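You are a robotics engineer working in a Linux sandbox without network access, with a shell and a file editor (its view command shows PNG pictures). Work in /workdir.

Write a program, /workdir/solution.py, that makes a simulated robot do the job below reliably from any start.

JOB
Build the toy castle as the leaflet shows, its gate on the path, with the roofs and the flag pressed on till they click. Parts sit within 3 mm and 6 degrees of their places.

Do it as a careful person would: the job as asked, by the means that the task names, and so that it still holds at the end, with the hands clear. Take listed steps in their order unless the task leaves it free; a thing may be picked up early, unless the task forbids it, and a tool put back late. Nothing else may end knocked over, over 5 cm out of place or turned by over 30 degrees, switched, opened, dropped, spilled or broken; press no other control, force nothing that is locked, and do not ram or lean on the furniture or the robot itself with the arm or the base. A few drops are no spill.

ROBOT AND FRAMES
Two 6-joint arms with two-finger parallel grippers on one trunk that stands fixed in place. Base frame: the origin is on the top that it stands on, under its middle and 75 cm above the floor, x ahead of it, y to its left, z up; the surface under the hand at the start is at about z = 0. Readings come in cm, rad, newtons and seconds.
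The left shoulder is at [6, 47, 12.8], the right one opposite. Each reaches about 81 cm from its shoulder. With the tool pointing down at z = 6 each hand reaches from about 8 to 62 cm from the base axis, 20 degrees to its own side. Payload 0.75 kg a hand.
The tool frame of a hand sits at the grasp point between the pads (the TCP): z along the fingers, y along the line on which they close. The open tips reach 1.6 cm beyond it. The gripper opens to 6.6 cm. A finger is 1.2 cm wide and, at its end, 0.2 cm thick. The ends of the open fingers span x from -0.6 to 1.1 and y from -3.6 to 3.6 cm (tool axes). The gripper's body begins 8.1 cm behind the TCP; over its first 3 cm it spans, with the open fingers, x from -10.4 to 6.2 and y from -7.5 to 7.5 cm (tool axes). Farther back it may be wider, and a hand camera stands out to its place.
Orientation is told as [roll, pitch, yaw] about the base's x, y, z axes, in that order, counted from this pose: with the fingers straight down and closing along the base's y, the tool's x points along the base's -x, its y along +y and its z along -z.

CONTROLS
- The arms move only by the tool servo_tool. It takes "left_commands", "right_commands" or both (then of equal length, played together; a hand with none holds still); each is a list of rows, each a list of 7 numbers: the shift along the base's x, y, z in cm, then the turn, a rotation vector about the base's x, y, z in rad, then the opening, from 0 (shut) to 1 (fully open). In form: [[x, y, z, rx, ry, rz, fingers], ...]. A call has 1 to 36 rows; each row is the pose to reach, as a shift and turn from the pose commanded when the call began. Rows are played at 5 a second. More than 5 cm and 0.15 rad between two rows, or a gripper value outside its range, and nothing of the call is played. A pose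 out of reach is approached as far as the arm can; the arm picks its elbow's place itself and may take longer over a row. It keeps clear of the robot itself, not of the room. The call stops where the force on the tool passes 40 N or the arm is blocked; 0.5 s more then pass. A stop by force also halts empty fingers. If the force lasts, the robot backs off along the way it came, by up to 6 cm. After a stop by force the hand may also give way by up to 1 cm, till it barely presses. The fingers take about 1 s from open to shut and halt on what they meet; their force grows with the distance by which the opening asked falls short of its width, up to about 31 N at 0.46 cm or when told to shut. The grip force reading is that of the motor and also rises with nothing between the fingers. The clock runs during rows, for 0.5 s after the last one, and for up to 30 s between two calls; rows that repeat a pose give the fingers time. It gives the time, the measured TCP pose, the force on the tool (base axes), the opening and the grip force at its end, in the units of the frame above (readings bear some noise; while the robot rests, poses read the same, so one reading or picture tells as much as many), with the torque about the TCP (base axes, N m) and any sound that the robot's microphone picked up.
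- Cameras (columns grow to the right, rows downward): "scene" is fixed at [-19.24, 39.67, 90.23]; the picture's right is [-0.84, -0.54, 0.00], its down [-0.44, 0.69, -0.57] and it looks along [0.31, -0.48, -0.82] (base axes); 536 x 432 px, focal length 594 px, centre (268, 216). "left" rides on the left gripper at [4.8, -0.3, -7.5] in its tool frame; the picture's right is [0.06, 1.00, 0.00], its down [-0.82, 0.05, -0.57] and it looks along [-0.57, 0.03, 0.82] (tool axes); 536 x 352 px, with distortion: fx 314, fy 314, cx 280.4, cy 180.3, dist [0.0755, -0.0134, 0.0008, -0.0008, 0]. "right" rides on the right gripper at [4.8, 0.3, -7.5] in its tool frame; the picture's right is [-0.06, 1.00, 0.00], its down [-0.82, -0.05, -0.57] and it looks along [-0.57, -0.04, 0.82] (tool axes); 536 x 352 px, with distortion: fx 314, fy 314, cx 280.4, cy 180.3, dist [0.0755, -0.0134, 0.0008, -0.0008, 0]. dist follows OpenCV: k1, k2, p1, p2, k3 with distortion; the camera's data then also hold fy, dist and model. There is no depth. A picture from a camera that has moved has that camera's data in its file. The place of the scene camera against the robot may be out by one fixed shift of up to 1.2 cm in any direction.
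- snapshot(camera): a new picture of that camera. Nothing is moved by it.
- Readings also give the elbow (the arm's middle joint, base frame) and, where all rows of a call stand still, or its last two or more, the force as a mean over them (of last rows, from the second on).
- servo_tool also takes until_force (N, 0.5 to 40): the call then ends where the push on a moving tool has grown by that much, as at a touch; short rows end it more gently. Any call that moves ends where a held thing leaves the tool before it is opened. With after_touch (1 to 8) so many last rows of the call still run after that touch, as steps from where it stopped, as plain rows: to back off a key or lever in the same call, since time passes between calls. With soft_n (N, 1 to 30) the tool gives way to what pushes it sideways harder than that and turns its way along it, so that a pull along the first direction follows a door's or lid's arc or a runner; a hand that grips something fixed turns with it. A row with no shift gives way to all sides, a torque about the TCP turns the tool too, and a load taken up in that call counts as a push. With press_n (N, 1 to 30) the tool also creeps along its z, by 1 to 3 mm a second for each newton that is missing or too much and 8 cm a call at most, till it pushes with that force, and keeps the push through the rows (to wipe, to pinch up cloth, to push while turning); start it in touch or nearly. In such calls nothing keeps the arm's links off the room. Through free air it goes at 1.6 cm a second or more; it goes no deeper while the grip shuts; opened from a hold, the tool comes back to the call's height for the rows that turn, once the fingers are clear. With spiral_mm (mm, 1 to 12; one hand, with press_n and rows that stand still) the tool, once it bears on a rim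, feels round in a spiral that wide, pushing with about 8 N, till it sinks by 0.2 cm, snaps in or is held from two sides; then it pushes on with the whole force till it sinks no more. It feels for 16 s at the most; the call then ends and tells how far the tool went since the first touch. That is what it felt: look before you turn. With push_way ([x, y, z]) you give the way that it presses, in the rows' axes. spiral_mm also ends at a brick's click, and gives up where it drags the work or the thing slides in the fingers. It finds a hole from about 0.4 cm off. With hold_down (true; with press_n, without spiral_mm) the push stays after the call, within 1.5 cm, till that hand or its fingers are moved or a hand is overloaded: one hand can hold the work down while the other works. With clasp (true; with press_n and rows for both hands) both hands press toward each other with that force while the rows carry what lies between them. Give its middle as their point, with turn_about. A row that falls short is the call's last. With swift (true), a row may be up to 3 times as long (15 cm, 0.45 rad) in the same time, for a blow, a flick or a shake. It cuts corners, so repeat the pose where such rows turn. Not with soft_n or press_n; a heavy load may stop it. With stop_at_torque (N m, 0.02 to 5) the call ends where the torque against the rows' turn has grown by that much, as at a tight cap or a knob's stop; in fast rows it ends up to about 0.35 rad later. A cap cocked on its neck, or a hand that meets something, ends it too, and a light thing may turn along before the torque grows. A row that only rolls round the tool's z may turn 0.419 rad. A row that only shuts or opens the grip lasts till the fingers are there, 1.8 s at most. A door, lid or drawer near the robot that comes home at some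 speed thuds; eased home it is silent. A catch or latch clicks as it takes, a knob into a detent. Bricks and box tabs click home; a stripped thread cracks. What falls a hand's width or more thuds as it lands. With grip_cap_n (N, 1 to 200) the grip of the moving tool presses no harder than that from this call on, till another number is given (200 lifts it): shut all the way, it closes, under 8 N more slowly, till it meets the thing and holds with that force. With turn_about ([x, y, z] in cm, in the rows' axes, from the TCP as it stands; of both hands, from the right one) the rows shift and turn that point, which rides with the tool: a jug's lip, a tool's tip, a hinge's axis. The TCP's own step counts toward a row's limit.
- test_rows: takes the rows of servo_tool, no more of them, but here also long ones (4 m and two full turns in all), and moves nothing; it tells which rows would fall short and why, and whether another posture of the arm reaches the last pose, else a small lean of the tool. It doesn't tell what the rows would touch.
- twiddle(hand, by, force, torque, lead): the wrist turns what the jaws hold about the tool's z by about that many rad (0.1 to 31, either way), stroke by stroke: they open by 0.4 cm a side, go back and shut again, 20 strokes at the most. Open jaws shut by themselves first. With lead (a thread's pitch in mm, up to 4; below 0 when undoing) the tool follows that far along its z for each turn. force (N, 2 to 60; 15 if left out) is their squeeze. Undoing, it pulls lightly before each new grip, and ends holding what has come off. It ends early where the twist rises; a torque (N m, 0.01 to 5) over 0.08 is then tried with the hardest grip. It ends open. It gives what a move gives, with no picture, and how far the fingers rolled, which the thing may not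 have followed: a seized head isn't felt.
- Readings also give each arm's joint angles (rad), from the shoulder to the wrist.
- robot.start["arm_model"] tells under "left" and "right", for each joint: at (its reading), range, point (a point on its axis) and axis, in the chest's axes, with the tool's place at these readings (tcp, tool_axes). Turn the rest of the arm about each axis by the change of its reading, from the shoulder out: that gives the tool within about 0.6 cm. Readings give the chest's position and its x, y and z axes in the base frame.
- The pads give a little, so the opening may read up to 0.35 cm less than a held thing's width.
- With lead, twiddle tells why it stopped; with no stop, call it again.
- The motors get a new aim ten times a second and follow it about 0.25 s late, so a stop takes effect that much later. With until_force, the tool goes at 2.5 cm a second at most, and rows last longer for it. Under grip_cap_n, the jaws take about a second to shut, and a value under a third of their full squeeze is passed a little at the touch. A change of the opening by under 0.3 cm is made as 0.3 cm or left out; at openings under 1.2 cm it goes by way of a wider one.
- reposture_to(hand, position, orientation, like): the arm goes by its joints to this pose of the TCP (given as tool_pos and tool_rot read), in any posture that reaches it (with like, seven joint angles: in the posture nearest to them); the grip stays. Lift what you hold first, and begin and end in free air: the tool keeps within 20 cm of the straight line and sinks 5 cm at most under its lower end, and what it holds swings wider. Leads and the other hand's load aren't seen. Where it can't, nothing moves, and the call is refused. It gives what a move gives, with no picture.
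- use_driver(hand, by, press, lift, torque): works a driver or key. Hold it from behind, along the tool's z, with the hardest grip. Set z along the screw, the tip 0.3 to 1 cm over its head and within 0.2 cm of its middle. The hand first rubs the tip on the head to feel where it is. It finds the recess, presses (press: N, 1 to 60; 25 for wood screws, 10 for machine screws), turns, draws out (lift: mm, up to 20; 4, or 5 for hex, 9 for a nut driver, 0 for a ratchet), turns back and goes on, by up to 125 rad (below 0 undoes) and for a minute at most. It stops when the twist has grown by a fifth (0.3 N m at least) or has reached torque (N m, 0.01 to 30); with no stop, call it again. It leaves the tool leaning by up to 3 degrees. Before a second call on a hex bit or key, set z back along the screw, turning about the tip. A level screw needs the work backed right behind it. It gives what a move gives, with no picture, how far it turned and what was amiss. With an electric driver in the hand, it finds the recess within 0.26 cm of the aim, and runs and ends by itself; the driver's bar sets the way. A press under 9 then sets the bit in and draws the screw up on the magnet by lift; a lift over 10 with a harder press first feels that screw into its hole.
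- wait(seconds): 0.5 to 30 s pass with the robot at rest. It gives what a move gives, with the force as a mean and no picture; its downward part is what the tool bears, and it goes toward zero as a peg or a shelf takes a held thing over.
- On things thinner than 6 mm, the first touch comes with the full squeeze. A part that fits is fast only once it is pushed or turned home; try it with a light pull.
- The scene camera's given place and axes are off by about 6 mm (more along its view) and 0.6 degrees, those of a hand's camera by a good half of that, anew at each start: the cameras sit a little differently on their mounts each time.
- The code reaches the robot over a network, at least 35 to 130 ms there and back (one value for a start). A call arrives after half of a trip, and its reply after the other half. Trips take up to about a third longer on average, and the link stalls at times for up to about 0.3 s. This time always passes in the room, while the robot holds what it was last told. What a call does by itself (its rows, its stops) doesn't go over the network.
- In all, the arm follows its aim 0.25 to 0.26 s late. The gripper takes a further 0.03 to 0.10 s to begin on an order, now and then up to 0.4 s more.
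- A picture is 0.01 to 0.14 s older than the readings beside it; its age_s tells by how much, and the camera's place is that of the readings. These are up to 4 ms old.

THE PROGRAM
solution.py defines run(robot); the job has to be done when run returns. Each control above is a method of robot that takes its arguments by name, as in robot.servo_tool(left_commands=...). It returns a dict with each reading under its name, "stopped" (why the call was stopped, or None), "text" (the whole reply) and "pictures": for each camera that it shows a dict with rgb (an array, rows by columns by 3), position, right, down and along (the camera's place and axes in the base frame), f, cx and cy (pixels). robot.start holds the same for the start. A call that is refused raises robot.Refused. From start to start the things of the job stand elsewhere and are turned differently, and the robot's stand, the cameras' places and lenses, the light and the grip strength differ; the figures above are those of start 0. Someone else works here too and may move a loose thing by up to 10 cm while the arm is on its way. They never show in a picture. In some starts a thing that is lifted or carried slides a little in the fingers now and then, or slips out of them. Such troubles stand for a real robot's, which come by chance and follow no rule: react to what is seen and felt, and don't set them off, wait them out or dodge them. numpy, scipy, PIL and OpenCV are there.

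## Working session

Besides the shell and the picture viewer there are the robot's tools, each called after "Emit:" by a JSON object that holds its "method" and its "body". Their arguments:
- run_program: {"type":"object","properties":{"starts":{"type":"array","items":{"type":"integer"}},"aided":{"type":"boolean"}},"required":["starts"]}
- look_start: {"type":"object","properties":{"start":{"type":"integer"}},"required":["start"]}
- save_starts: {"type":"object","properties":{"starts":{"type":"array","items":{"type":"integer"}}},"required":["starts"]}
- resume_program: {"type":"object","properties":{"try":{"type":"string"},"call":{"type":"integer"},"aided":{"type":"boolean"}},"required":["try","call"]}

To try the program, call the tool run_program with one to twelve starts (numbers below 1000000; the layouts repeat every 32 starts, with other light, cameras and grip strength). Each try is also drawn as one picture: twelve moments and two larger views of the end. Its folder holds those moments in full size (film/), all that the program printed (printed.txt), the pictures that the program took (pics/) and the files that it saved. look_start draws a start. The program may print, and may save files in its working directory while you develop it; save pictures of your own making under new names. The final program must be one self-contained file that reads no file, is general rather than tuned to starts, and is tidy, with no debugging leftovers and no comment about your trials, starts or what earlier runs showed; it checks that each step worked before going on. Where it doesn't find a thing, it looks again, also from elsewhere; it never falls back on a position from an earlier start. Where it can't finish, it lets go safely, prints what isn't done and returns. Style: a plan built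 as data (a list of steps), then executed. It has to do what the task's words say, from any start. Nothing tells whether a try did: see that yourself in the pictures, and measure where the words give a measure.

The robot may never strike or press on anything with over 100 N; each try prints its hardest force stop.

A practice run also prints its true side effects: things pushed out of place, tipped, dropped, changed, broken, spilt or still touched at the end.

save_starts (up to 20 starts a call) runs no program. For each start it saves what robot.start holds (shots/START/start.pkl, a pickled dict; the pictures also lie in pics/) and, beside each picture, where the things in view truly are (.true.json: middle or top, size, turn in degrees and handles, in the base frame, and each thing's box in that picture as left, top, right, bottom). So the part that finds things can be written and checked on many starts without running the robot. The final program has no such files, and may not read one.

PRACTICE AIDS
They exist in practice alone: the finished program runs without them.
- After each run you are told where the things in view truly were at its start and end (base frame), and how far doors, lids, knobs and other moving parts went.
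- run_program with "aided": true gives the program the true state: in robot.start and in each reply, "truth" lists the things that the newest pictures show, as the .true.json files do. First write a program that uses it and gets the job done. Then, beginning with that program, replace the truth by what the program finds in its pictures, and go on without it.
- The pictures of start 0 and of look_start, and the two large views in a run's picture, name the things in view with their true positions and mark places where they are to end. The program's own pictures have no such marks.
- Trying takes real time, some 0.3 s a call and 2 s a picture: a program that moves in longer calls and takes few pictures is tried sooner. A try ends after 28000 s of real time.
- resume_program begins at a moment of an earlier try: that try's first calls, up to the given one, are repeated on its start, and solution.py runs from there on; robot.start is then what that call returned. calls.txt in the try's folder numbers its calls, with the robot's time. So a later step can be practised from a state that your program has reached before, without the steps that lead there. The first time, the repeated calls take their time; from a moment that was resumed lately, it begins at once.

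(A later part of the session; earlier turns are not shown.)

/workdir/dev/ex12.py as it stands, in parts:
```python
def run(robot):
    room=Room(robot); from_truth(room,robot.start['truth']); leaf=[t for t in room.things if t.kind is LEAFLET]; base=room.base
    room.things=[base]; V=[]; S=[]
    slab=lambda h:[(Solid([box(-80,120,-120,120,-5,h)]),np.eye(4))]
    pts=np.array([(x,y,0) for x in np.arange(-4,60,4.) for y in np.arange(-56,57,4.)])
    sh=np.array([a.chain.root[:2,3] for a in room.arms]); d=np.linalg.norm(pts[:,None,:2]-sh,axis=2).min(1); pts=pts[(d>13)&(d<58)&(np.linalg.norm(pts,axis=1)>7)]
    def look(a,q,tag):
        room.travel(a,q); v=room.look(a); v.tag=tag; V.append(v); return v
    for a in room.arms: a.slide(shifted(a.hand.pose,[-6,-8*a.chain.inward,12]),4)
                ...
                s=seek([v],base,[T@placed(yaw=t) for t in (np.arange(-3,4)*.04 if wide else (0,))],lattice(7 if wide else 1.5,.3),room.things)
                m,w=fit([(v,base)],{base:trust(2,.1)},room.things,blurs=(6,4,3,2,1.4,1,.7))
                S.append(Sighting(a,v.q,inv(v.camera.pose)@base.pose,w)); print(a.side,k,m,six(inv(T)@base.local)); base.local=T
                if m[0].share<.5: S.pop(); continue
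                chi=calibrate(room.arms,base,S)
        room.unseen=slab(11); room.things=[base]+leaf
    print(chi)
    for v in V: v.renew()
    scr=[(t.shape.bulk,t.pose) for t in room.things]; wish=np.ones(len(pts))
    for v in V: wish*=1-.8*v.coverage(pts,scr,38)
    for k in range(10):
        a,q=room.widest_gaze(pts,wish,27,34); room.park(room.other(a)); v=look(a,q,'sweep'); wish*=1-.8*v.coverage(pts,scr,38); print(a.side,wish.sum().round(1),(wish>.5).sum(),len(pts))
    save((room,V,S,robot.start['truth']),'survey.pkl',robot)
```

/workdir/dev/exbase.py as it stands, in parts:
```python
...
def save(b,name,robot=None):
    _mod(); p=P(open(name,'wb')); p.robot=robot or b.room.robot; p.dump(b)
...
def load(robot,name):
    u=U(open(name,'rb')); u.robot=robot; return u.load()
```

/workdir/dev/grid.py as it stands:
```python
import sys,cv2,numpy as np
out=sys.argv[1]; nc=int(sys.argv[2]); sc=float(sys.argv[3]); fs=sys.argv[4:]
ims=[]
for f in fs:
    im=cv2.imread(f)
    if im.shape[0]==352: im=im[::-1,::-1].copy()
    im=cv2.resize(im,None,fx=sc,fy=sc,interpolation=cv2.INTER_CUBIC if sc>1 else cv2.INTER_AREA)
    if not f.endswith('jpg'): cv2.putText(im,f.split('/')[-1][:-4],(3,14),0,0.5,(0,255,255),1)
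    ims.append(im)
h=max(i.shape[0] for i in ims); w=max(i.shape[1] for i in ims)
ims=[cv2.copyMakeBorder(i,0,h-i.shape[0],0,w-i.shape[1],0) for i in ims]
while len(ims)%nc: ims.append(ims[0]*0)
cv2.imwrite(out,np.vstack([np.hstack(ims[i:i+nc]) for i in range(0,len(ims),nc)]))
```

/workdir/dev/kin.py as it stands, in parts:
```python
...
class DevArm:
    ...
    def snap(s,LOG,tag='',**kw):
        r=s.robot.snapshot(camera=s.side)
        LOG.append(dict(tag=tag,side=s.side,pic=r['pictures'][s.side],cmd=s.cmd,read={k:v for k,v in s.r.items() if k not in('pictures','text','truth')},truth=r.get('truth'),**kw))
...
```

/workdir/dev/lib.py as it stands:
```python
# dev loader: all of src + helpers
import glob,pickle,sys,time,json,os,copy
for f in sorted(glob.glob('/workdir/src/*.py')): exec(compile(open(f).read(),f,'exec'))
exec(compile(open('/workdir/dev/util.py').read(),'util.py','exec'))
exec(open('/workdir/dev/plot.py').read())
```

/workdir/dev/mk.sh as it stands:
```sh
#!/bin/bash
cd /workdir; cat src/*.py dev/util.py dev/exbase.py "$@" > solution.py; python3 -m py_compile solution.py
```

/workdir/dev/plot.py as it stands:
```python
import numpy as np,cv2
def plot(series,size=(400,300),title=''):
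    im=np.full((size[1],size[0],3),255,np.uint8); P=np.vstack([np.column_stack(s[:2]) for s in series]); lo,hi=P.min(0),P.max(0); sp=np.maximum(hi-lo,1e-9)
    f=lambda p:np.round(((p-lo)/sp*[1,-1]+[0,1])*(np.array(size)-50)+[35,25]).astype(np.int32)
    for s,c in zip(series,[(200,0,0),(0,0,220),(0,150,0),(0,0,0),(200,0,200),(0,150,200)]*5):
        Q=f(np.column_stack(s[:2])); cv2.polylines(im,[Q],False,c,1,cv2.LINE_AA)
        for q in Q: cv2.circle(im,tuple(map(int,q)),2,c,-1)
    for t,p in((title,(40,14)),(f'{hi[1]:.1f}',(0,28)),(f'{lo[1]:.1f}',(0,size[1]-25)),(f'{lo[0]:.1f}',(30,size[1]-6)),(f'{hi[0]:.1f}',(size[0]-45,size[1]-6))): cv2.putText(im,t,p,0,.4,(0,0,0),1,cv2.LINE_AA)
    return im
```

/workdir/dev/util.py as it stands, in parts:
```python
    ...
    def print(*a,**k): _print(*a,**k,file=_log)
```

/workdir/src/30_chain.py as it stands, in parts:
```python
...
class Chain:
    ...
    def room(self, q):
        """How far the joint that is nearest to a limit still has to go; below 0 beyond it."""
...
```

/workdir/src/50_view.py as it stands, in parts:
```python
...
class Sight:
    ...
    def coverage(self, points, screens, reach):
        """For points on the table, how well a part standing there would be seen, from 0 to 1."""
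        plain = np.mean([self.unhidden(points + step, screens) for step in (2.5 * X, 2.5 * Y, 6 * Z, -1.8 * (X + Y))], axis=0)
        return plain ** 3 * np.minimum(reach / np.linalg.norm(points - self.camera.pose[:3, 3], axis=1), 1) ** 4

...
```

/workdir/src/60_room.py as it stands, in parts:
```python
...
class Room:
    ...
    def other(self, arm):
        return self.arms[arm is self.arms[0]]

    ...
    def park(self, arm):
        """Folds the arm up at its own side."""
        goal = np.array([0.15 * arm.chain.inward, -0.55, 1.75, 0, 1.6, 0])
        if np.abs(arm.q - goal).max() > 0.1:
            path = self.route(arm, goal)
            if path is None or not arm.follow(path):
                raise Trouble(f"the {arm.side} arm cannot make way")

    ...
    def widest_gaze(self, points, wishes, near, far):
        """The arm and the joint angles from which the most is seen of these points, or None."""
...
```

Emit:
{"method": "run_program", "body": {"starts": [0,8,11], "aided": true}}

```text
start 0: the program ran to its end; ended at 164 s after 68 calls; force stops 0; side effects: none; picture: runs/018_start0/film.png
truly, at the start (base frame, cm): castle base middle [26.9, -5.2, 0.7], turned 169.0 degrees; short tower middle [33.3, 12.7, 3.9], turned -153.0 degrees; short tower middle [38.5, 38.5, 3.9], turned 137.0 degrees; tall tower middle [9.3, 2.7, 5.2], turned -165.0 degrees; castle wall middle [28.7, -27.1, 3.6], turned -86.0 degrees; castle wall middle [33.7, -26.8, 3.6], turned -86.0 degrees; gate wall middle [9.9, -22.4, 2.9], turned 79.0 degrees; portcullis middle [38.3, -36.8, 4.6], turned -86.0 degrees; tower roof middle [46.0, 26.9, 2.5], turned 130.0 degrees; tower roof middle [19.9, 16.3, 2.5], turned 117.0 degrees; tower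 roof middle [27.4, 27.6, 2.5], turned -93.0 degrees; toy flag middle [26.6, -39.3, 0.9], turned -105.0 degrees; leaflet middle [54.9, -13.1, 13.3], turned -86.0 degrees; slotted board middle [34.0, -30.7, 1.2], turned -86.0 degrees
truly, at the end (base frame, cm): castle base middle [26.9, -5.2, 0.7], turned 169.0 degrees; short tower middle [33.3, 12.7, 3.9], turned -153.0 degrees; tall tower middle [9.3, 2.7, 5.2], turned -165.0 degrees; castle wall middle [28.7, -27.1, 3.6], turned -86.0 degrees; castle wall middle [33.7, -26.8, 3.6], turned -86.0 degrees; gate wall middle [9.9, -22.4, 2.9], turned 79.0 degrees; portcullis middle [38.3, -36.8, 4.6], turned -86.0 degrees; tower roof middle [19.9, 16.3, 2.5], turned 117.0 degrees; tower roof middle [27.4, 27.6, 2.5], turned -93.0 degrees; toy flag middle [26.6, -39.3, 0.9], turned -105.0 degrees; slotted board middle [34.0, -30.7, 1.2], turned -86.0 degrees; leaflet middle [54.9, -13.1, 13.3], turned -86.0 degrees

start 8: the program crashed; ended at 0 s after 0 calls; force stops 0; side effects: none; picture: runs/018_start8/film.png
truly, at the start (base frame, cm): castle base middle [22.4, 3.7, 0.7], turned 149.0 degrees; short tower middle [27.6, 31.9, 3.9], turned 94.0 degrees; short tower middle [39.9, 33.1, 3.9], turned 55.0 degrees; tall tower middle [34.4, 24.4, 5.2], turned -69.0 degrees; castle wall middle [23.6, -17.1, 3.6], turned -91.0 degrees; castle wall middle [28.6, -17.2, 3.6], turned -91.0 degrees; gate wall middle [39.1, -35.6, 0.8], turned 75.0 degrees; portcullis middle [32.3, -27.7, 4.6], turned -91.0 degrees; tower roof middle [19.8, 25.0, 2.5], turned -19.0 degrees; tower roof middle [32.7, 43.5, 2.5], turned 176.0 degrees; tower roof middle [5.6, 28.8, 2.5], turned 174.0 degrees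; toy flag middle [50.9, -41.7, 0.4], turned -102.0 degrees; leaflet middle [58.3, 2.7, 13.3], turned -80.0 degrees; slotted board middle [28.5, -21.1, 1.2], turned -91.0 degrees
truly, at the end (base frame, cm): castle base middle [22.4, 3.7, 0.7], turned 149.0 degrees; short tower middle [27.6, 31.9, 3.9], turned 94.0 degrees; short tower middle [39.9, 33.1, 3.9], turned 55.0 degrees; tall tower middle [34.4, 24.4, 5.2], turned -69.0 degrees; castle wall middle [23.6, -17.1, 3.6], turned -91.0 degrees; castle wall middle [28.6, -17.2, 3.6], turned -91.0 degrees; gate wall middle [39.1, -35.6, 0.8], turned 75.0 degrees; portcullis middle [32.3, -27.7, 4.6], turned -91.0 degrees; tower roof middle [19.8, 25.0, 2.5], turned -19.0 degrees; tower roof middle [32.7, 43.5, 2.5], turned 176.0 degrees; tower roof middle [5.6, 28.8, 2.5], turned 174.0 degrees; toy flag middle [50.9, -41.7, 0.4], turned -102.0 degrees; leaflet middle [58.3, 2.7, 13.3], turned -80.0 degrees; slotted board middle [28.5, -21.1, 1.2], turned -91.0 degrees
Traceback (most recent call last):
  File "solution.py", line 1714, in run
    for a in room.arms: a.slide(shifted(a.hand.pose,[-6,-8*a.chain.inward,12]),4)
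                        ~~~~~~~^^^^^^^^^^^^^^^^^^^^^^^^^^^^^^^^^^^^^^^^^^^^^^^^^^
  File "solution.py", line 612, in slide
    raise Trouble("the way is out of reach")
<run_path>.Trouble: the way is out of reach

start 11: the program crashed; ended at 0 s after 0 calls; force stops 0; side effects: none; picture: runs/018_start11/film.png
truly, at the start (base frame, cm): castle base middle [22.4, 6.1, 0.7], turned 175.0 degrees; short tower middle [38.5, 24.7, 3.9], turned -173.0 degrees; short tower middle [6.4, 15.5, 3.9], turned 107.0 degrees; tall tower middle [29.8, 26.4, 5.2], turned -73.0 degrees; castle wall middle [19.6, -25.5, 3.6], turned -69.0 degrees; castle wall middle [24.3, -23.7, 3.6], turned -69.0 degrees; gate wall middle [48.2, -26.8, 2.9], turned 169.0 degrees; portcullis middle [31.6, -32.1, 4.6], turned -69.0 degrees; tower roof middle [36.8, 36.5, 2.5], turned -148.0 degrees; tower roof middle [24.8, 47.5, 2.5], turned 67.0 degrees; tower roof middle [15.3, 36.1, 2.5], turned 78.0 degrees; toy flag middle [21.0, -16.8, 0.8], turned -132.0 degrees; leaflet middle [55.2, 3.2, 13.3], turned -90.0 degrees; slotted board middle [25.7, -27.4, 1.2], turned -69.0 degrees
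truly, at the end (base frame, cm): castle base middle [22.4, 6.1, 0.7], turned 175.0 degrees; short tower middle [38.5, 24.7, 3.9], turned -173.0 degrees; short tower middle [6.4, 15.5, 3.9], turned 107.0 degrees; tall tower middle [29.8, 26.4, 5.2], turned -73.0 degrees; castle wall middle [19.6, -25.5, 3.6], turned -69.0 degrees; castle wall middle [24.3, -23.7, 3.6], turned -69.0 degrees; gate wall middle [48.2, -26.8, 2.9], turned 169.0 degrees; portcullis middle [31.6, -32.1, 4.6], turned -69.0 degrees; tower roof middle [36.8, 36.5, 2.5], turned -148.0 degrees; tower roof middle [24.8, 47.5, 2.5], turned 67.0 degrees; tower roof middle [15.3, 36.1, 2.5], turned 78.0 degrees; toy flag middle [21.0, -16.8, 0.8], turned -132.0 degrees; leaflet middle [55.2, 3.2, 13.3], turned -90.0 degrees; slotted board middle [25.7, -27.4, 1.2], turned -69.0 degrees
Traceback (most recent call last):
  File "solution.py", line 1714, in run
    for a in room.arms: a.slide(shifted(a.hand.pose,[-6,-8*a.chain.inward,12]),4)
                        ~~~~~~~^^^^^^^^^^^^^^^^^^^^^^^^^^^^^^^^^^^^^^^^^^^^^^^^^^
  File "solution.py", line 612, in slide
    raise Trouble("the way is out of reach")
<run_path>.Trouble: the way is out of reach
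```

```bash
cd /workdir; python3 - <<'E'
exec(open('/workdir/dev/lib.py').read())
P=np.array([[*(s:=pickle.load(open(f'/workdir/shots/{i}/start.pkl','rb')))['left_tool_pos'],*s['right_tool_pos'],*s['chest position']] for i in range(40)]); print(P.min(0),P.max(0))
E
sed -i 's/a.slide(shifted(a.hand.pose,\[-6,-8\*a.chain.inward,12\]),4)/a.follow([a.q+[0,-.3,0,0,0,0]])/' dev/ex12.py; dev/mk.sh dev/ex12.py; cat runs/018_start0/log.txt; python3 dev/grid.py view/a.png 6 0.5 runs/018_start0/pics/*{left,right}.png
```

```text
[ 28.16   8.97  21.07  26.74 -47.08  20.43  -0.02  -0.02  12.77] [42.2  45.11 34.18 39.68 -0.38 29.52  0.02  0.02 12.83]
left 0 [Match(count=249, hits=239)] [-1.82  0.68 -0.1  -0.82  2.6  -0.35]
left 1 [Match(count=249, hits=242)] [-0.61 -0.21 -0.15 -0.06  1.34  0.47]
left 2 [Match(count=249, hits=242)] [ 0.11  0.03  0.15 -0.01  1.04  0.03]
right 0 [Match(count=273, hits=263)] [-2.34 -5.02  2.52 -4.98  2.07 -1.39]
right 1 [Match(count=226, hits=211)] [-0.27  0.2  -0.24  1.05 -0.32  0.78]
right 2 [Match(count=245, hits=231)] [ 0.65 -0.44  0.12 -0.06  0.58  0.01]
left 0 [Match(count=234, hits=221)] [-0.04  0.01 -0.06 -0.17  0.24  0.17]
left 1 [Match(count=235, hits=222)] [ 0.06 -0.11 -0.13  0.    0.24  0.11]
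left 2 [Match(count=238, hits=223)] [-0.01 -0.09 -0.11 -0.05  0.21  0.15]
left 3 [Match(count=212, hits=202)] [ 0.09 -0.03  0.03  0.11  0.04  0.05]
left 4 [Match(count=226, hits=216)] [ 0.01 -0.02 -0.03 -0.12  0.5   0.13]
right 0 [Match(count=246, hits=221)] [-0.03  0.28 -0.22  0.22  0.36 -0.48]
right 1 [Match(count=202, hits=190)] [-0.13 -0.02 -0.02  0.73  0.25 -0.11]
right 2 [Match(count=186, hits=174)] [-0.08  0.09  0.04  0.6   0.09 -0.17]
right 3 [Match(count=208, hits=192)] [-0.05 -0.09  0.05 -0.26  0.42  0.06]
right 4 [Match(count=164, hits=151)] [-0.03 -0.06 -0.07  0.16  0.33  0.05]
[1.416 1.883 2.616 2.724 1.544 1.668 1.587 1.238 2.26  1.836 1.533 1.863 1.941 2.046 1.501 1.753]
left 191.1 194 372
right 161.8 153 372
left 137.3 119 372
left 122.3 96 372
left 109.7 87 372
right 97.7 73 372
right 87.4 58 372
left 79.5 50 372
left 73.1 46 372
right 66.8 42 372
```

View /workdir/view/a.png

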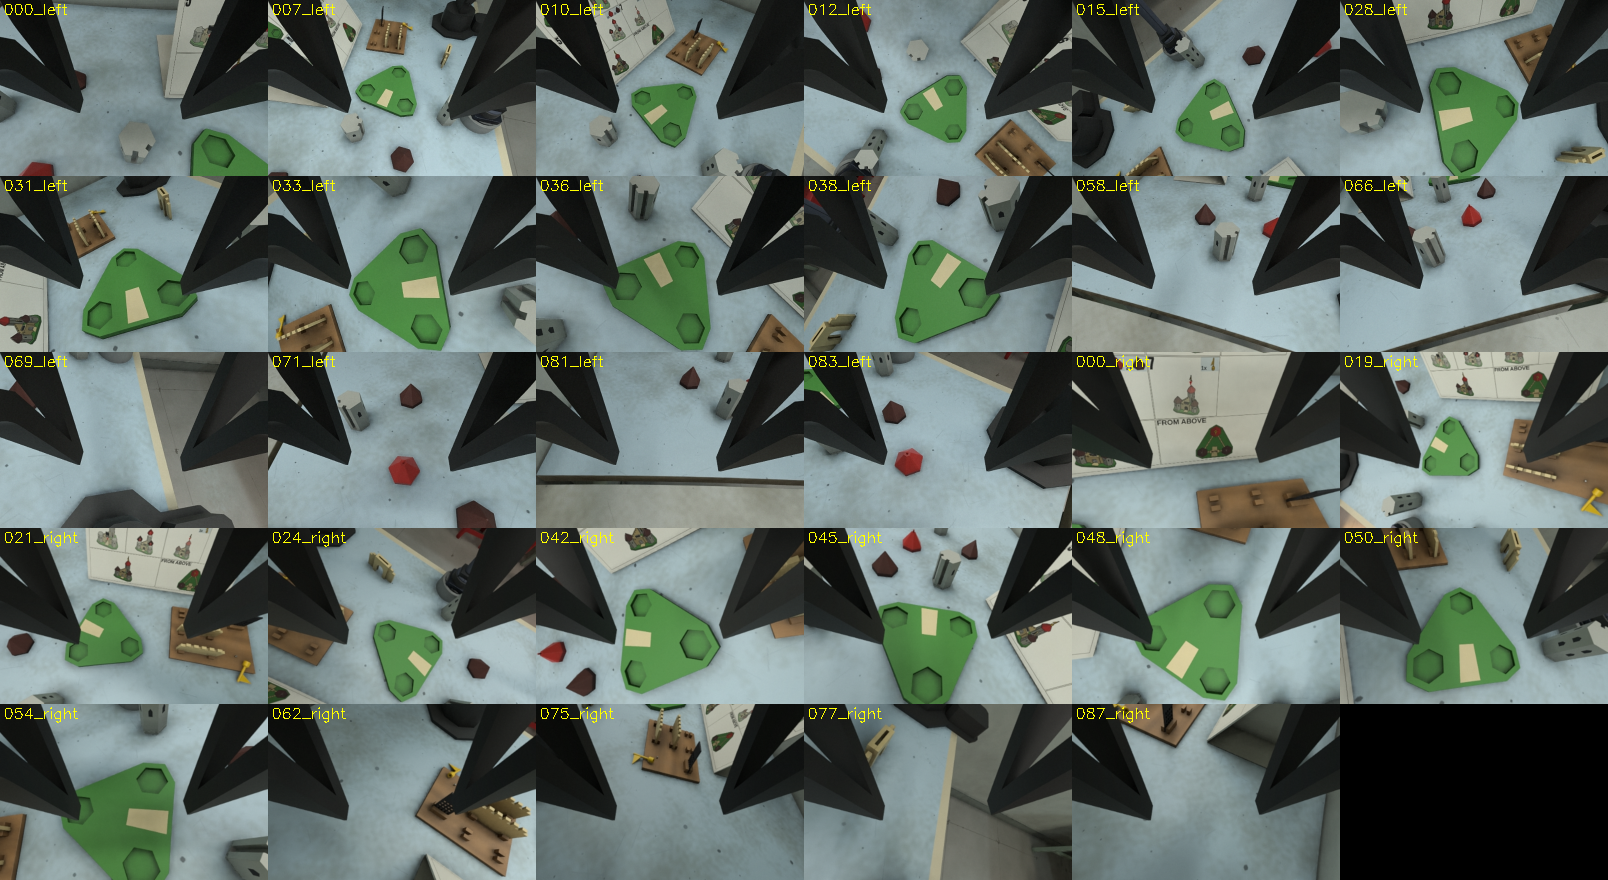

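```bash
cd /workdir; python3 - <<'E'
s=open('dev/ex12.py').read()
a=s.index("    scr=[(t.shape"); b=s.index("    save(")
s=s[:a]+'''    scr=[(t.shape.bulk,t.pose) for t in room.things]; wish=np.ones(len(pts))
    for v in V: wish*=1-.8*v.coverage(pts,scr,58)
    for k in range(4):
        a,q=room.widest_gaze(pts,wish,40,50); room.park(room.other(a)); v=look(a,q,'sweep'); wish*=1-.8*v.coverage(pts,scr,58); print(a.side,wish.sum().round(1),(wish>.5).sum(),len(pts))
    TR=list(robot.start['truth'])
    for v in V:
        for t in v.truth:
            if not any(t['name']==u['name'] and t['centre']==u['centre'] for u in TR): TR.append(t)
    for t in sorted(TR,key=lambda t:t['centre'][1]):
        if t['name'] in('leaflet','castle base'): continue
        g=room.widest_gaze(np.array([[*t['centre'][:2],0]]),np.ones(1),24,30)
        if g: look(*g,t['name'])
    save((room,V,S,TR),'survey.pkl',robot)
'''
s=s.replace("v=room.look(a); v.tag=tag;","v=room.look(a); v.truth=LAST[0]['truth']; v.tag=tag;").replace("def run(robot):","LAST=[0]\ndef run(robot):\n    snap=robot.snapshot\n    def sn(**k): LAST[0]=snap(**k); return LAST[0]\n    robot.snapshot=sn")
open('dev/ex12.py','w').write(s)
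E
dev/mk.sh dev/ex12.py
```

```text
(no output)
```

Emit:
{"method": "run_program", "body": {"starts": [32,33,35,40,41,43,46,47,51,52,56,60], "aided": true}}

```text
start 32: the program ran to its end; ended at 132 s after 78 calls; force stops 0; side effects: none; picture: runs/019_start32/film.png
truly, at the start (base frame, cm): castle base middle [26.9, -5.2, 0.7], turned 169.0 degrees; short tower middle [33.3, 12.7, 3.9], turned -153.0 degrees; short tower middle [38.5, 38.5, 3.9], turned 137.0 degrees; tall tower middle [9.3, 2.7, 5.2], turned -165.0 degrees; castle wall middle [28.7, -27.1, 3.6], turned -86.0 degrees; castle wall middle [33.7, -26.8, 3.6], turned -86.0 degrees; gate wall middle [9.9, -22.4, 2.9], turned 79.0 degrees; portcullis middle [38.3, -36.8, 4.6], turned -86.0 degrees; tower roof middle [46.0, 26.9, 2.5], turned 130.0 degrees; tower roof middle [19.9, 16.3, 2.5], turned 117.0 degrees; tower roof middle [27.4, 27.6, 2.5], turned -93.0 degrees; toy flag middle [26.6, -39.3, 0.9], turned -105.0 degrees; slotted board middle [34.0, -30.7, 1.2], turned -86.0 degrees; leaflet middle [54.9, -13.1, 13.3], turned -86.0 degrees
truly, at the end (base frame, cm): castle base middle [26.9, -5.2, 0.7], turned 169.0 degrees; short tower middle [33.3, 12.7, 3.9], turned -153.0 degrees; short tower middle [38.5, 38.5, 3.9], turned 137.0 degrees; tall tower middle [9.3, 2.7, 5.2], turned -165.0 degrees; castle wall middle [28.7, -27.1, 3.6], turned -86.0 degrees; castle wall middle [33.7, -26.8, 3.6], turned -86.0 degrees; gate wall middle [9.9, -22.4, 2.9], turned 79.0 degrees; tower roof middle [46.0, 26.9, 2.5], turned 130.0 degrees; tower roof middle [19.9, 16.3, 2.5], turned 117.0 degrees; tower roof middle [27.4, 27.6, 2.5], turned -93.0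 degrees; toy flag middle [26.6, -39.3, 0.9], turned -105.0 degrees; red tape gun middle [26.6, 82.9, 2.9], turned 10.0 degrees; brown carton right top flap middle [32.2, 105.5, 0.4], turned to -0.0 degrees (shut 90.0, open 0.0); brown carton right wall middle [23.7, 105.5, 0.4], turned to 2.0 degrees (shut 90.0, open 0.0); brown carton back top flap middle [32.6, 109.0, 1.1], turned to 0.0 degrees (shut 90.0, open 0.0); brown carton back wall middle [23.7, 109.0, 1.1], turned to 178.0 degrees (shut 90.0, open 0.0)
truly, parts that move: brown carton right top flap turns from 90 (shut) to 0 (open) degrees: -0 at the start, -0 to -0 on the way, -0 at the end; brown carton right wall turns from 90 (shut) to 0 (open) degrees: 2 at the start, 2 to 2 on the way, 2 at the end; brown carton back top flap turns from 90 (shut) to 0 (open) degrees: 0 at the start, 0 to 0 on the way, 0 at the end; brown carton back wall turns from 90 (shut) to 0 (open) degrees: 178 at the start, 178 to 178 on the way, 178 at the end

start 33: the program ran to its end; ended at 158 s after 80 calls; force stops 0; side effects: none; picture: runs/019_start33/film.png
truly, at the start (base frame, cm): castle base middle [26.4, -2.9, 0.7], turned -87.0 degrees; short tower middle [42.5, 12.3, 3.9], turned 165.0 degrees; short tower middle [31.9, 29.5, 3.9], turned -112.0 degrees; tall tower middle [29.1, 21.7, 5.2], turned -69.0 degrees; castle wall middle [25.3, -29.5, 3.6], turned -90.0 degrees; castle wall middle [30.3, -29.5, 3.6], turned -90.0 degrees; gate wall middle [8.2, -30.6, 2.9], turned -39.0 degrees; portcullis middle [34.2, -39.9, 4.6], turned -90.0 degrees; tower roof middle [11.2, 7.5, 2.5], turned -91.0 degrees; tower roof middle [23.5, 30.4, 2.5], turned -102.0 degrees; tower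 roof middle [46.6, 37.5, 2.5], turned -72.0 degrees; slotted board middle [30.3, -33.4, 1.2], turned -90.0 degrees; leaflet middle [59.6, -12.3, 13.3], turned -89.0 degrees
truly, at the end (base frame, cm): castle base middle [26.4, -2.9, 0.7], turned -87.0 degrees; short tower middle [42.5, 12.3, 3.9], turned 165.0 degrees; short tower middle [31.9, 29.5, 3.9], turned -112.0 degrees; tall tower middle [29.1, 21.7, 5.2], turned -69.0 degrees; castle wall middle [25.3, -29.5, 3.6], turned -90.0 degrees; gate wall middle [8.2, -30.6, 2.9], turned -39.0 degrees; tower roof middle [11.2, 7.5, 2.5], turned -91.0 degrees; tower roof middle [23.5, 30.4, 2.5], turned -102.0 degrees; tower roof middle [46.6, 37.5, 2.5], turned -72.0 degrees; red tape gun middle [26.6, 82.9, 2.9], turned 10.0 degrees; brown carton right top flap middle [32.2, 105.5, 0.4], turned to -0.0 degrees (shut 90.0, open 0.0); brown carton right wall middle [23.7, 105.5, 0.4], turned to 2.0 degrees (shut 90.0, open 0.0); brown carton back top flap middle [32.6, 109.0, 1.1], turned to 0.0 degrees (shut 90.0, open 0.0); brown carton back wall middle [23.7, 109.0, 1.1], turned to 178.0 degrees (shut 90.0, open 0.0); brown carton right bottom flap middle [15.2, 105.5, 0.4], turned to -0.0 degrees (shut 90.0, open 0.0); slotted board middle [30.3, -33.4, 1.2], turned -90.0 degrees
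truly, parts that move: brown carton back top flap turns from 90 (shut) to 0 (open) degrees: 0 at the start, 0 to 0 on the way, 0 at the end; brown carton back wall turns from 90 (shut) to 0 (open) degrees: 178 at the start, 178 to 178 on the way, 178 at the end; brown carton right top flap turns from 90 (shut) to 0 (open) degrees: -0 at the start, -0 to -0 on the way, -0 at the end; brown carton right wall turns from 90 (shut) to 0 (open) degrees: 2 at the start, 2 to 2 on the way, 2 at the end; brown carton right bottom flap turns from 90 (shut) to 0 (open) degrees: -0 at the start, -0 to -0 on the way, -0 at the end

start 35: the program ran to its end; ended at 144 s after 76 calls; force stops 0; side effects: none; picture: runs/019_start35/film.png
truly, at the start (base frame, cm): castle base middle [27.7, -4.8, 0.7], turned -91.0 degrees; short tower middle [28.7, 44.0, 3.9], turned 149.0 degrees; short tower middle [33.6, 26.0, 3.9], turned -109.0 degrees; tall tower middle [24.3, 21.4, 5.2], turned -10.0 degrees; castle wall middle [21.0, -35.8, 3.6], turned -75.0 degrees; castle wall middle [25.9, -34.5, 3.6], turned -75.0 degrees; gate wall middle [17.9, -17.7, 2.9], turned 178.0 degrees; portcullis middle [32.3, -43.5, 4.6], turned -75.0 degrees; tower roof middle [11.1, 3.5, 2.5], turned -171.0 degrees; tower roof middle [16.5, 28.4, 2.5], turned -94.0 degrees; tower roof middle [28.3, 12.9, 2.5], turned -129.0 degrees; toy flag middle [45.5, -48.2, 0.4], turned -146.0 degrees; leaflet middle [58.5, 4.0, 13.3], turned -81.0 degrees; slotted board middle [26.9, -38.2, 1.2], turned -75.0 degrees
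truly, at the end (base frame, cm): castle base middle [27.7, -4.8, 0.7], turned -91.0 degrees; short tower middle [28.7, 44.0, 3.9], turned 149.0 degrees; short tower middle [33.6, 26.0, 3.9], turned -109.0 degrees; tall tower middle [24.3, 21.4, 5.2], turned -10.0 degrees; castle wall middle [21.0, -35.8, 3.6], turned -75.0 degrees; castle wall middle [25.9, -34.5, 3.6], turned -75.0 degrees; gate wall middle [17.9, -17.7, 2.9], turned 178.0 degrees; portcullis middle [32.3, -43.5, 4.6], turned -75.0 degrees; tower roof middle [11.1, 3.5, 2.5], turned -171.0 degrees; tower roof middle [16.5, 28.4, 2.5], turned -94.0 degrees; tower roof middle [28.3, 12.9, 2.5], turned -129.0 degrees; toy flag middle [45.5, -48.2, 0.4], turned -146.0 degrees; slotted board middle [26.9, -38.2, 1.2], turned -75.0 degrees

start 40: the program crashed; ended at 96 s after 44 calls; force stops 1, the hardest at 40 N; side effects: none; picture: runs/019_start40/film.png
truly, at the start (base frame, cm): castle base middle [22.4, 3.7, 0.7], turned 149.0 degrees; short tower middle [27.6, 31.9, 3.9], turned 94.0 degrees; short tower middle [39.9, 33.1, 3.9], turned 55.0 degrees; tall tower middle [34.4, 24.4, 5.2], turned -69.0 degrees; castle wall middle [23.6, -17.1, 3.6], turned -91.0 degrees; castle wall middle [28.6, -17.2, 3.6], turned -91.0 degrees; gate wall middle [39.1, -35.6, 0.8], turned 75.0 degrees; portcullis middle [32.3, -27.7, 4.6], turned -91.0 degrees; tower roof middle [19.8, 25.0, 2.5], turned -19.0 degrees; tower roof middle [32.7, 43.5, 2.5], turned 176.0 degrees; tower roof middle [5.6, 28.8, 2.5], turned 174.0 degrees; toy flag middle [50.9, -41.7, 0.4], turned -102.0 degrees; slotted board middle [28.5, -21.1, 1.2], turned -91.0 degrees; leaflet middle [58.3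, 2.7, 13.3], turned -80.0 degrees
truly, at the end (base frame, cm): castle base middle [22.4, 3.7, 0.7], turned 149.0 degrees; short tower middle [27.6, 31.9, 3.9], turned 94.0 degrees; short tower middle [39.9, 33.1, 3.9], turned 55.0 degrees; tall tower middle [34.4, 24.4, 5.2], turned -69.0 degrees; castle wall middle [23.6, -17.1, 3.6], turned -91.0 degrees; castle wall middle [28.6, -17.2, 3.6], turned -91.0 degrees; gate wall middle [39.1, -35.6, 0.8], turned 75.0 degrees; portcullis middle [32.3, -27.7, 4.6], turned -91.0 degrees; tower roof middle [19.8, 25.0, 2.5], turned -19.0 degrees; tower roof middle [32.7, 43.5, 2.5], turned 176.0 degrees; tower roof middle [5.6, 28.8, 2.5], turned 174.0 degrees; toy flag middle [50.9, -41.7, 0.4], turned -102.0 degrees
Traceback (most recent call last):
  File "solution.py", line 1738, in run
    a,q=room.widest_gaze(pts,wish,40,50); room.park(room.other(a)); v=look(a,q,'sweep'); wish*=1-.8*v.coverage(pts,scr,58); print(a.side,wish.sum().round(1),(wish>.5).sum(),len(pts))
                                                                      ~~~~^^^^^^^^^^^^^
  File "solution.py", line 1717, in look
    room.travel(a,q); v=room.look(a); v.truth=LAST[0]['truth']; v.tag=tag; V.append(v); return v
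    ~~~~~~~~~~~^^^^^
  File "solution.py", line 1077, in travel
    raise Trouble(f"the {arm.side} arm was stopped on its way: {arm.reply['stopped']}")
<run_path>.Trouble: the right arm was stopped on its way: stopped in row 26 (right hand): the force on the tool passed its limit at 40 N (the readings are from after the stop); the commanded pose is now the measured one

start 41: the program ran to its end; ended at 140 s after 80 calls; force stops 0; side effects: none; picture: runs/019_start41/film.png
truly, at the start (base frame, cm): castle base middle [29.9, -3.0, 0.7], turned -116.0 degrees; short tower middle [19.4, 43.9, 3.9], turned -80.0 degrees; short tower middle [11.8, 30.6, 3.9], turned 41.0 degrees; tall tower middle [56.1, 21.3, 5.2], turned -23.0 degrees; castle wall middle [21.9, -28.2, 3.6], turned -85.0 degrees; castle wall middle [26.9, -27.8, 3.6], turned -85.0 degrees; gate wall middle [22.3, -47.2, 0.9], turned -112.0 degrees; portcullis middle [31.6, -37.8, 4.6], turned -85.0 degrees; tower roof middle [28.4, 26.7, 2.5], turned 102.0 degrees; tower roof middle [8.1, 13.1, 2.5], turned -98.0 degrees; tower roof middle [37.9, 25.6, 2.5], turned 37.0 degrees; toy flag middle [46.3, -36.1, 0.4], turned -79.0 degrees; slotted board middle [27.2, -31.6, 1.2], turned -85.0 degrees; leaflet middle [58.9, -8.5, 13.3], turned -86.0 degrees
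truly, at the end (base frame, cm): castle base middle [29.9, -3.0, 0.7], turned -116.0 degrees; short tower middle [19.4, 43.9, 3.9], turned -80.0 degrees; short tower middle [11.8, 30.6, 3.9], turned 41.0 degrees; tall tower middle [56.1, 21.3, 5.2], turned -23.0 degrees; castle wall middle [21.9, -28.2, 3.6], turned -85.0 degrees; castle wall middle [26.9, -27.8, 3.6], turned -85.0 degrees; gate wall middle [22.3, -47.2, 0.9], turned -112.0 degrees; portcullis middle [31.6, -37.8, 4.6], turned -85.0 degrees; tower roof middle [28.4, 26.7, 2.5], turned 102.0 degrees; tower roof middle [8.1, 13.1, 2.5], turned -98.0 degrees; tower roof middle [37.9, 25.6, 2.5], turned 37.0 degrees; toy flag middle [46.3, -36.1, 0.4], turned -79.0 degrees; red tape gun middle [26.6, 82.9, 2.9], turned 10.0 degrees; slotted board middle [27.2, -31.6, 1.2], turned -85.0 degrees; brown carton right bottom flap middle [15.2, 105.5, 0.4], turned to -0.0 degrees (shut 90.0, open 0.0); brown carton back bottom flap middle [14.8, 109.0, 1.1], turned to 0.0 degrees (shut 90.0, open 0.0)
truly, parts that move: brown carton right bottom flap turns from 90 (shut) to 0 (open) degrees: -0 at the start, -0 to -0 on the way, -0 at the end; brown carton back bottom flap turns from 90 (shut) to 0 (open) degrees: 0 at the start, 0 to 0 on the way, 0 at the end

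start 43: the program crashed; ended at 93 s after 44 calls; force stops 1, the hardest at 40 N; side effects: none; picture: runs/019_start43/film.png
truly, at the start (base frame, cm): castle base middle [22.4, 6.1, 0.7], turned 175.0 degrees; short tower middle [38.5, 24.7, 3.9], turned -173.0 degrees; short tower middle [6.4, 15.5, 3.9], turned 107.0 degrees; tall tower middle [29.8, 26.4, 5.2], turned -73.0 degrees; castle wall middle [19.6, -25.5, 3.6], turned -69.0 degrees; castle wall middle [24.3, -23.7, 3.6], turned -69.0 degrees; gate wall middle [48.2, -26.8, 2.9], turned 169.0 degrees; portcullis middle [31.6, -32.1, 4.6], turned -69.0 degrees; tower roof middle [36.8, 36.5, 2.5], turned -148.0 degrees; tower roof middle [24.8, 47.5, 2.5], turned 67.0 degrees; toy flag middle [21.0, -16.8, 0.8], turned -132.0 degrees; slotted board middle [25.7, -27.4, 1.2], turned -69.0 degrees
truly, at the end (base frame, cm): castle base middle [22.4, 6.1, 0.7], turned 175.0 degrees; short tower middle [38.5, 24.7, 3.9], turned -173.0 degrees; short tower middle [6.4, 15.5, 3.9], turned 107.0 degrees; tall tower middle [29.8, 26.4, 5.2], turned -73.0 degrees; castle wall middle [19.6, -25.5, 3.6], turned -69.0 degrees; castle wall middle [24.3, -23.7, 3.6], turned -69.0 degrees; gate wall middle [48.2, -26.8, 2.9], turned 169.0 degrees; portcullis middle [31.6, -32.1, 4.6], turned -69.0 degrees; tower roof middle [36.8, 36.5, 2.5], turned -148.0 degrees; tower roof middle [24.8, 47.5, 2.5], turned 67.0 degrees; tower roof middle [15.3, 36.1, 2.5], turned 78.0 degrees; toy flag middle [21.0, -16.8, 0.8], turned -132.0 degrees; slotted board middle [25.7, -27.4, 1.2], turned -69.0 degrees
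Traceback (most recent call last):
  File "solution.py", line 1738, in run
    a,q=room.widest_gaze(pts,wish,40,50); room.park(room.other(a)); v=look(a,q,'sweep'); wish*=1-.8*v.coverage(pts,scr,58); print(a.side,wish.sum().round(1),(wish>.5).sum(),len(pts))
                                                                      ~~~~^^^^^^^^^^^^^
  File "solution.py", line 1717, in look
    room.travel(a,q); v=room.look(a); v.truth=LAST[0]['truth']; v.tag=tag; V.append(v); return v
    ~~~~~~~~~~~^^^^^
  File "solution.py", line 1077, in travel
    raise Trouble(f"the {arm.side} arm was stopped on its way: {arm.reply['stopped']}")
<run_path>.Trouble: the right arm was stopped on its way: stopped in row 27 (right hand): the force on the tool passed its limit at 40 N (the readings are from after the stop); the commanded pose is now the measured one

start 46: the program ran to its end; ended at 135 s after 80 calls; force stops 0; side effects: none; picture: runs/019_start46/film.png
truly, at the start (base frame, cm): castle base middle [25.2, 0.0, 0.7], turned -107.0 degrees; short tower middle [28.1, 27.1, 3.9], turned -87.0 degrees; short tower middle [39.8, 43.4, 3.9], turned 46.0 degrees; tall tower middle [53.3, 34.2, 5.2], turned 141.0 degrees; castle wall middle [23.6, -30.3, 3.6], turned -58.0 degrees; castle wall middle [27.8, -27.7, 3.6], turned -58.0 degrees; gate wall middle [7.6, -14.1, 2.9], turned -63.0 degrees; portcullis middle [36.6, -34.4, 4.6], turned -58.0 degrees; tower roof middle [54.2, 22.8, 2.5], turned 47.0 degrees; tower roof middle [37.5, 29.9, 2.5], turned 13.0 degrees; tower roof middle [23.3, 35.3, 2.5], turned -113.0 degrees; toy flag middle [35.1, -20.4, 0.8], turned 93.0 degrees; leaflet middle [56.0, -14.3, 13.3], turned -83.0 degrees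; slotted board middle [29.9, -31.0, 1.2], turned -58.0 degrees
truly, at the end (base frame, cm): castle base middle [25.2, 0.0, 0.7], turned -107.0 degrees; short tower middle [28.1, 27.1, 3.9], turned -87.0 degrees; short tower middle [39.8, 43.4, 3.9], turned 46.0 degrees; tall tower middle [53.3, 34.2, 5.2], turned 141.0 degrees; castle wall middle [23.6, -30.3, 3.6], turned -58.0 degrees; castle wall middle [27.8, -27.7, 3.6], turned -58.0 degrees; gate wall middle [7.6, -14.1, 2.9], turned -63.0 degrees; portcullis middle [36.6, -34.4, 4.6], turned -58.0 degrees; tower roof middle [54.2, 22.8, 2.5], turned 47.0 degrees; tower roof middle [37.5, 29.9, 2.5], turned 13.0 degrees; tower roof middle [23.3, 35.3, 2.5], turned -113.0 degrees; toy flag middle [35.1, -20.4, 0.8], turned 93.0 degrees; red tape gun middle [26.6, 87.9, 2.9], turned 10.0 degrees; brown carton back top flap middle [32.5, 114.0, 1.1], turned to 0.0 degrees (shut 90.0, open 0.0); slotted board middle [29.9, -31.0, 1.2], turned -58.0 degrees; brown carton back wall middle [23.7, 114.0, 1.1], turned to 178.0 degrees (shut 90.0, open 0.0)
truly, parts that move: brown carton back top flap turns from 90 (shut) to 0 (open) degrees: 0 at the start, 0 to 0 on the way, 0 at the end; brown carton back wall turns from 90 (shut) to 0 (open) degrees: 178 at the start, 178 to 178 on the way, 178 at the end

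start 47: the program ran to its end; ended at 141 s after 76 calls; force stops 0; side effects: none; picture: runs/019_start47/film.png
truly, at the start (base frame, cm): castle base middle [25.2, -0.9, 0.7], turned -19.0 degrees; short tower middle [36.7, 17.4, 3.9], turned 54.0 degrees; short tower middle [21.9, 17.8, 3.9], turned 32.0 degrees; tall tower middle [46.0, 30.4, 5.2], turned -54.0 degrees; castle wall middle [22.9, -21.4, 3.6], turned -111.0 degrees; castle wall middle [27.6, -23.2, 3.6], turned -111.0 degrees; gate wall middle [46.3, -33.5, 2.9], turned 138.0 degrees; tower roof middle [28.7, 53.1, 2.5], turned -170.0 degrees; tower roof middle [6.2, 19.5, 2.5], turned 63.0 degrees; tower roof middle [54.4, 29.8, 2.5], turned 70.0 degrees; toy flag middle [20.6, -34.8, 1.3], turned -157.0 degrees; leaflet middle [52.5, -4.7, 13.3], turned -94.0 degrees; slotted board middle [26.2, -26.8, 1.2], turned -111.0 degrees
truly, at the end (base frame, cm): castle base middle [25.2, -0.9, 0.7], turned -19.0 degrees; short tower middle [36.7, 17.4, 3.9], turned 54.0 degrees; short tower middle [21.9, 17.8, 3.9], turned 32.0 degrees; tall tower middle [46.0, 30.4, 5.2], turned -54.0 degrees; castle wall middle [22.9, -21.4, 3.6], turned -111.0 degrees; castle wall middle [27.6, -23.2, 3.6], turned -111.0 degrees; gate wall middle [46.3, -33.5, 2.9], turned 138.0 degrees; portcullis middle [27.5, -34.3, 4.6], turned -111.0 degrees; tower roof middle [28.7, 53.1, 2.5], turned -170.0 degrees; tower roof middle [6.2, 19.5, 2.5], turned 63.0 degrees; tower roof middle [54.4, 29.8, 2.5], turned 70.0 degrees; toy flag middle [20.6, -34.8, 1.3], turned -157.0 degrees; slotted board middle [26.2, -26.8, 1.2], turned -111.0 degrees; leaflet middle [52.5, -4.7, 13.3],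 turned -94.0 degrees

start 51: the program ran to its end; ended at 133 s after 78 calls; force stops 0; side effects: none; picture: runs/019_start51/film.png
truly, at the start (base frame, cm): castle base middle [31.5, -4.8, 0.7], turned -71.0 degrees; short tower middle [10.4, 14.2, 3.9], turned 172.0 degrees; short tower middle [9.9, 29.2, 3.9], turned -90.0 degrees; tall tower middle [32.0, 28.8, 5.2], turned 130.0 degrees; castle wall middle [16.0, -30.3, 3.6], turned -67.0 degrees; castle wall middle [20.6, -28.4, 3.6], turned -67.0 degrees; gate wall middle [36.0, -35.6, 0.9], turned -94.0 degrees; portcullis middle [28.2, -36.5, 4.6], turned -67.0 degrees; tower roof middle [26.9, 15.1, 2.5], turned -117.0 degrees; tower roof middle [41.5, 31.8, 2.5], turned 100.0 degrees; tower roof middle [39.9, 17.6, 2.5], turned -51.0 degrees; toy flag middle [26.1, -39.7, 1.3], turned 88.0 degrees; leaflet middle [59.8, -9.5, 13.3], turned -86.0 degrees; slotted board middle [22.1, -32.0, 1.2], turned -67.0 degrees
truly, at the end (base frame, cm): castle base middle [31.5, -4.8, 0.7], turned -71.0 degrees; short tower middle [10.4, 14.2, 3.9], turned 172.0 degrees; short tower middle [9.9, 29.2, 3.9], turned -90.0 degrees; tall tower middle [32.0, 28.8, 5.2], turned 130.0 degrees; castle wall middle [16.0, -30.3, 3.6], turned -67.0 degrees; castle wall middle [20.6, -28.4, 3.6], turned -67.0 degrees; gate wall middle [36.0, -35.6, 0.9], turned -94.0 degrees; portcullis middle [28.2, -36.5, 4.6], turned -67.0 degrees; tower roof middle [26.9, 15.1, 2.5], turned -117.0 degrees; tower roof middle [41.5, 31.8, 2.5], turned 100.0 degrees; tower roof middle [39.9, 17.6, 2.5], turned -51.0 degrees; toy flag middle [26.1, -39.7, 1.3], turned 88.0 degrees; slotted board middle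 [22.1, -32.0, 1.2], turned -67.0 degrees; red tape gun middle [26.6, 82.9, 2.9], turned 10.0 degrees; brown carton right top flap middle [32.2, 105.5, 0.4], turned to -0.0 degrees (shut 90.0, open 0.0); brown carton right wall middle [23.7, 105.5, 0.4], turned to 2.0 degrees (shut 90.0, open 0.0)
truly, parts that move: brown carton right wall turns from 90 (shut) to 0 (open) degrees: 2 at the start, 2 to 2 on the way, 2 at the end; brown carton back wall turns from 90 (shut) to 0 (open) degrees: 178 at the start, 178 to 178 on the way, 178 at the end; brown carton right top flap turns from 90 (shut) to 0 (open) degrees: -0 at the start, -0 to -0 on the way, -0 at the end

start 52: the program crashed; ended at 102 s after 46 calls; force stops 0; side effects: none; picture: runs/019_start52/film.png
truly, at the start (base frame, cm): castle base middle [25.4, 8.1, 0.7], turned -73.0 degrees; short tower middle [43.0, 43.7, 3.9], turned 147.0 degrees; short tower middle [27.2, 40.6, 3.9], turned -130.0 degrees; tall tower middle [19.4, 42.5, 5.2], turned -100.0 degrees; castle wall middle [26.7, -25.9, 3.6], turned -72.0 degrees; castle wall middle [31.5, -24.3, 3.6], turned -72.0 degrees; gate wall middle [14.6, -14.7, 2.9], turned -94.0 degrees; portcullis middle [38.4, -33.1, 4.6], turned -72.0 degrees; tower roof middle [28.4, 30.0, 2.5], turned -66.0 degrees; tower roof middle [42.7, 28.9, 2.5], turned 29.0 degrees; tower roof middle [4.3, 14.7, 2.5], turned -31.0 degrees; toy flag middle [32.9, -10.1, 0.4], turned -75.0 degrees; slotted board middle [32.7, -28.1, 1.2], turned -72.0 degrees
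truly, at the end (base frame, cm): castle base middle [25.4, 8.1, 0.7], turned -73.0 degrees; short tower middle [43.0, 43.7, 3.9], turned 147.0 degrees; short tower middle [27.2, 40.6, 3.9], turned -130.0 degrees; tall tower middle [19.4, 42.5, 5.2], turned -100.0 degrees; castle wall middle [26.7, -25.9, 3.6], turned -72.0 degrees; castle wall middle [31.5, -24.3, 3.6], turned -72.0 degrees; gate wall middle [14.6, -14.7, 2.9], turned -94.0 degrees; portcullis middle [38.4, -33.1, 4.6], turned -72.0 degrees; tower roof middle [28.4, 30.0, 2.5], turned -66.0 degrees; tower roof middle [42.7, 28.9, 2.5], turned 29.0 degrees; tower roof middle [4.3, 14.7, 2.5], turned -31.0 degrees; toy flag middle [32.9, -10.1, 0.4], turned -75.0 degrees; slotted board middle [32.7, -28.1, 1.2], turned -72.0 degrees
Traceback (most recent call last):
  File "solution.py", line 1738, in run
    a,q=room.widest_gaze(pts,wish,40,50); room.park(room.other(a)); v=look(a,q,'sweep'); wish*=1-.8*v.coverage(pts,scr,58); print(a.side,wish.sum().round(1),(wish>.5).sum(),len(pts))
                                          ~~~~~~~~~^^^^^^^^^^^^^^^
  File "solution.py", line 1085, in park
    raise Trouble(f"the {arm.side} arm cannot make way")
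<run_path>.Trouble: the right arm cannot make way

start 56: the program ran to its end; ended at 131 s after 75 calls; force stops 0; side effects: none; picture: runs/019_start56/film.png
truly, at the start (base frame, cm): castle base middle [20.4, 3.5, 0.7], turned -154.0 degrees; short tower middle [42.2, 34.8, 3.9], turned 118.0 degrees; short tower middle [30.9, 37.8, 3.9], turned -64.0 degrees; tall tower middle [22.7, 38.0, 5.2], turned -63.0 degrees; castle wall middle [20.3, -24.4, 3.6], turned -92.0 degrees; castle wall middle [25.3, -24.6, 3.6], turned -92.0 degrees; gate wall middle [9.0, -17.6, 2.9], turned 56.0 degrees; portcullis middle [28.8, -35.1, 4.6], turned -92.0 degrees; tower roof middle [-2.4, 14.4, 2.5], turned 45.0 degrees; tower roof middle [16.6, 26.6, 2.5], turned -33.0 degrees; toy flag middle [41.3, -18.9, 0.4], turned 178.0 degrees; slotted board middle [25.2, -28.5, 1.2], turned -92.0 degrees; leaflet middle [53.4, 7.9, 13.3], turned -96.0 degrees
truly, at the end (base frame, cm): castle base middle [20.4, 3.5, 0.7], turned -154.0 degrees; short tower middle [42.2, 34.8, 3.9], turned 118.0 degrees; short tower middle [30.9, 37.8, 3.9], turned -64.0 degrees; tall tower middle [22.7, 38.0, 5.2], turned -63.0 degrees; castle wall middle [20.3, -24.4, 3.6], turned -92.0 degrees; castle wall middle [25.3, -24.6, 3.6], turned -92.0 degrees; gate wall middle [9.0, -17.6, 2.9], turned 56.0 degrees; portcullis middle [28.8, -35.1, 4.6], turned -92.0 degrees; tower roof middle [-2.4, 14.4, 2.5], turned 45.0 degrees; tower roof middle [16.6, 26.6, 2.5], turned -33.0 degrees; tower roof middle [27.2, 22.0, 2.5], turned -3.0 degrees; toy flag middle [41.3, -18.9, 0.4], turned 178.0 degrees; slotted board middle [25.2, -28.5, 1.2], turned -92.0 degrees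; leaflet middle [53.4, 7.9, 13.3], turned -96.0 degrees

start 60: the program ran to its end; ended at 137 s after 78 calls; force stops 0; side effects: none; picture: runs/019_start60/film.png
truly, at the start (base frame, cm): castle base middle [21.8, 4.4, 0.7], turned 0.0 degrees; short tower middle [22.4, 33.0, 3.9], turned 86.0 degrees; short tower middle [-0.2, 26.5, 3.9], turned 61.0 degrees; tall tower middle [28.9, 25.2, 5.2], turned 82.0 degrees; castle wall middle [11.6, -21.5, 3.6], turned -95.0 degrees; castle wall middle [16.5, -21.9, 3.6], turned -95.0 degrees; gate wall middle [30.7, -18.4, 2.9], turned 98.0 degrees; portcullis middle [19.4, -32.7, 4.6], turned -95.0 degrees; tower roof middle [17.1, 23.5, 2.5], turned -57.0 degrees; tower roof middle [41.4, 35.5, 2.5], turned -12.0 degrees; tower roof middle [21.0, 53.6, 2.5], turned 23.0 degrees; toy flag middle [24.9, -29.9, 0.8], turned 41.0 degrees; leaflet middle [47.9, -3.8, 13.3], turned -90.0 degrees; slotted board middle [16.2, -25.8, 1.2], turned -95.0 degrees
truly, at the end (base frame, cm): castle base middle [21.8, 4.4, 0.7], turned 0.0 degrees; short tower middle [22.4, 33.0, 3.9], turned 86.0 degrees; short tower middle [-0.2, 26.5, 3.9], turned 61.0 degrees; tall tower middle [28.9, 25.2, 5.2], turned 82.0 degrees; castle wall middle [11.6, -21.5, 3.6], turned -95.0 degrees; castle wall middle [16.5, -21.9, 3.6], turned -95.0 degrees; gate wall middle [30.7, -18.4, 2.9], turned 98.0 degrees; portcullis middle [19.4, -32.7, 4.6], turned -95.0 degrees; tower roof middle [17.1, 23.5, 2.5], turned -57.0 degrees; tower roof middle [41.4, 35.5, 2.5], turned -12.0 degrees; tower roof middle [21.0, 53.6, 2.5], turned 23.0 degrees; toy flag middle [24.9, -29.9, 0.8], turned 41.0 degrees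; slotted board middle [16.2, -25.8, 1.2], turned -95.0 degrees; leaflet middle [47.9, -3.8, 13.3], turned -90.0 degrees
```

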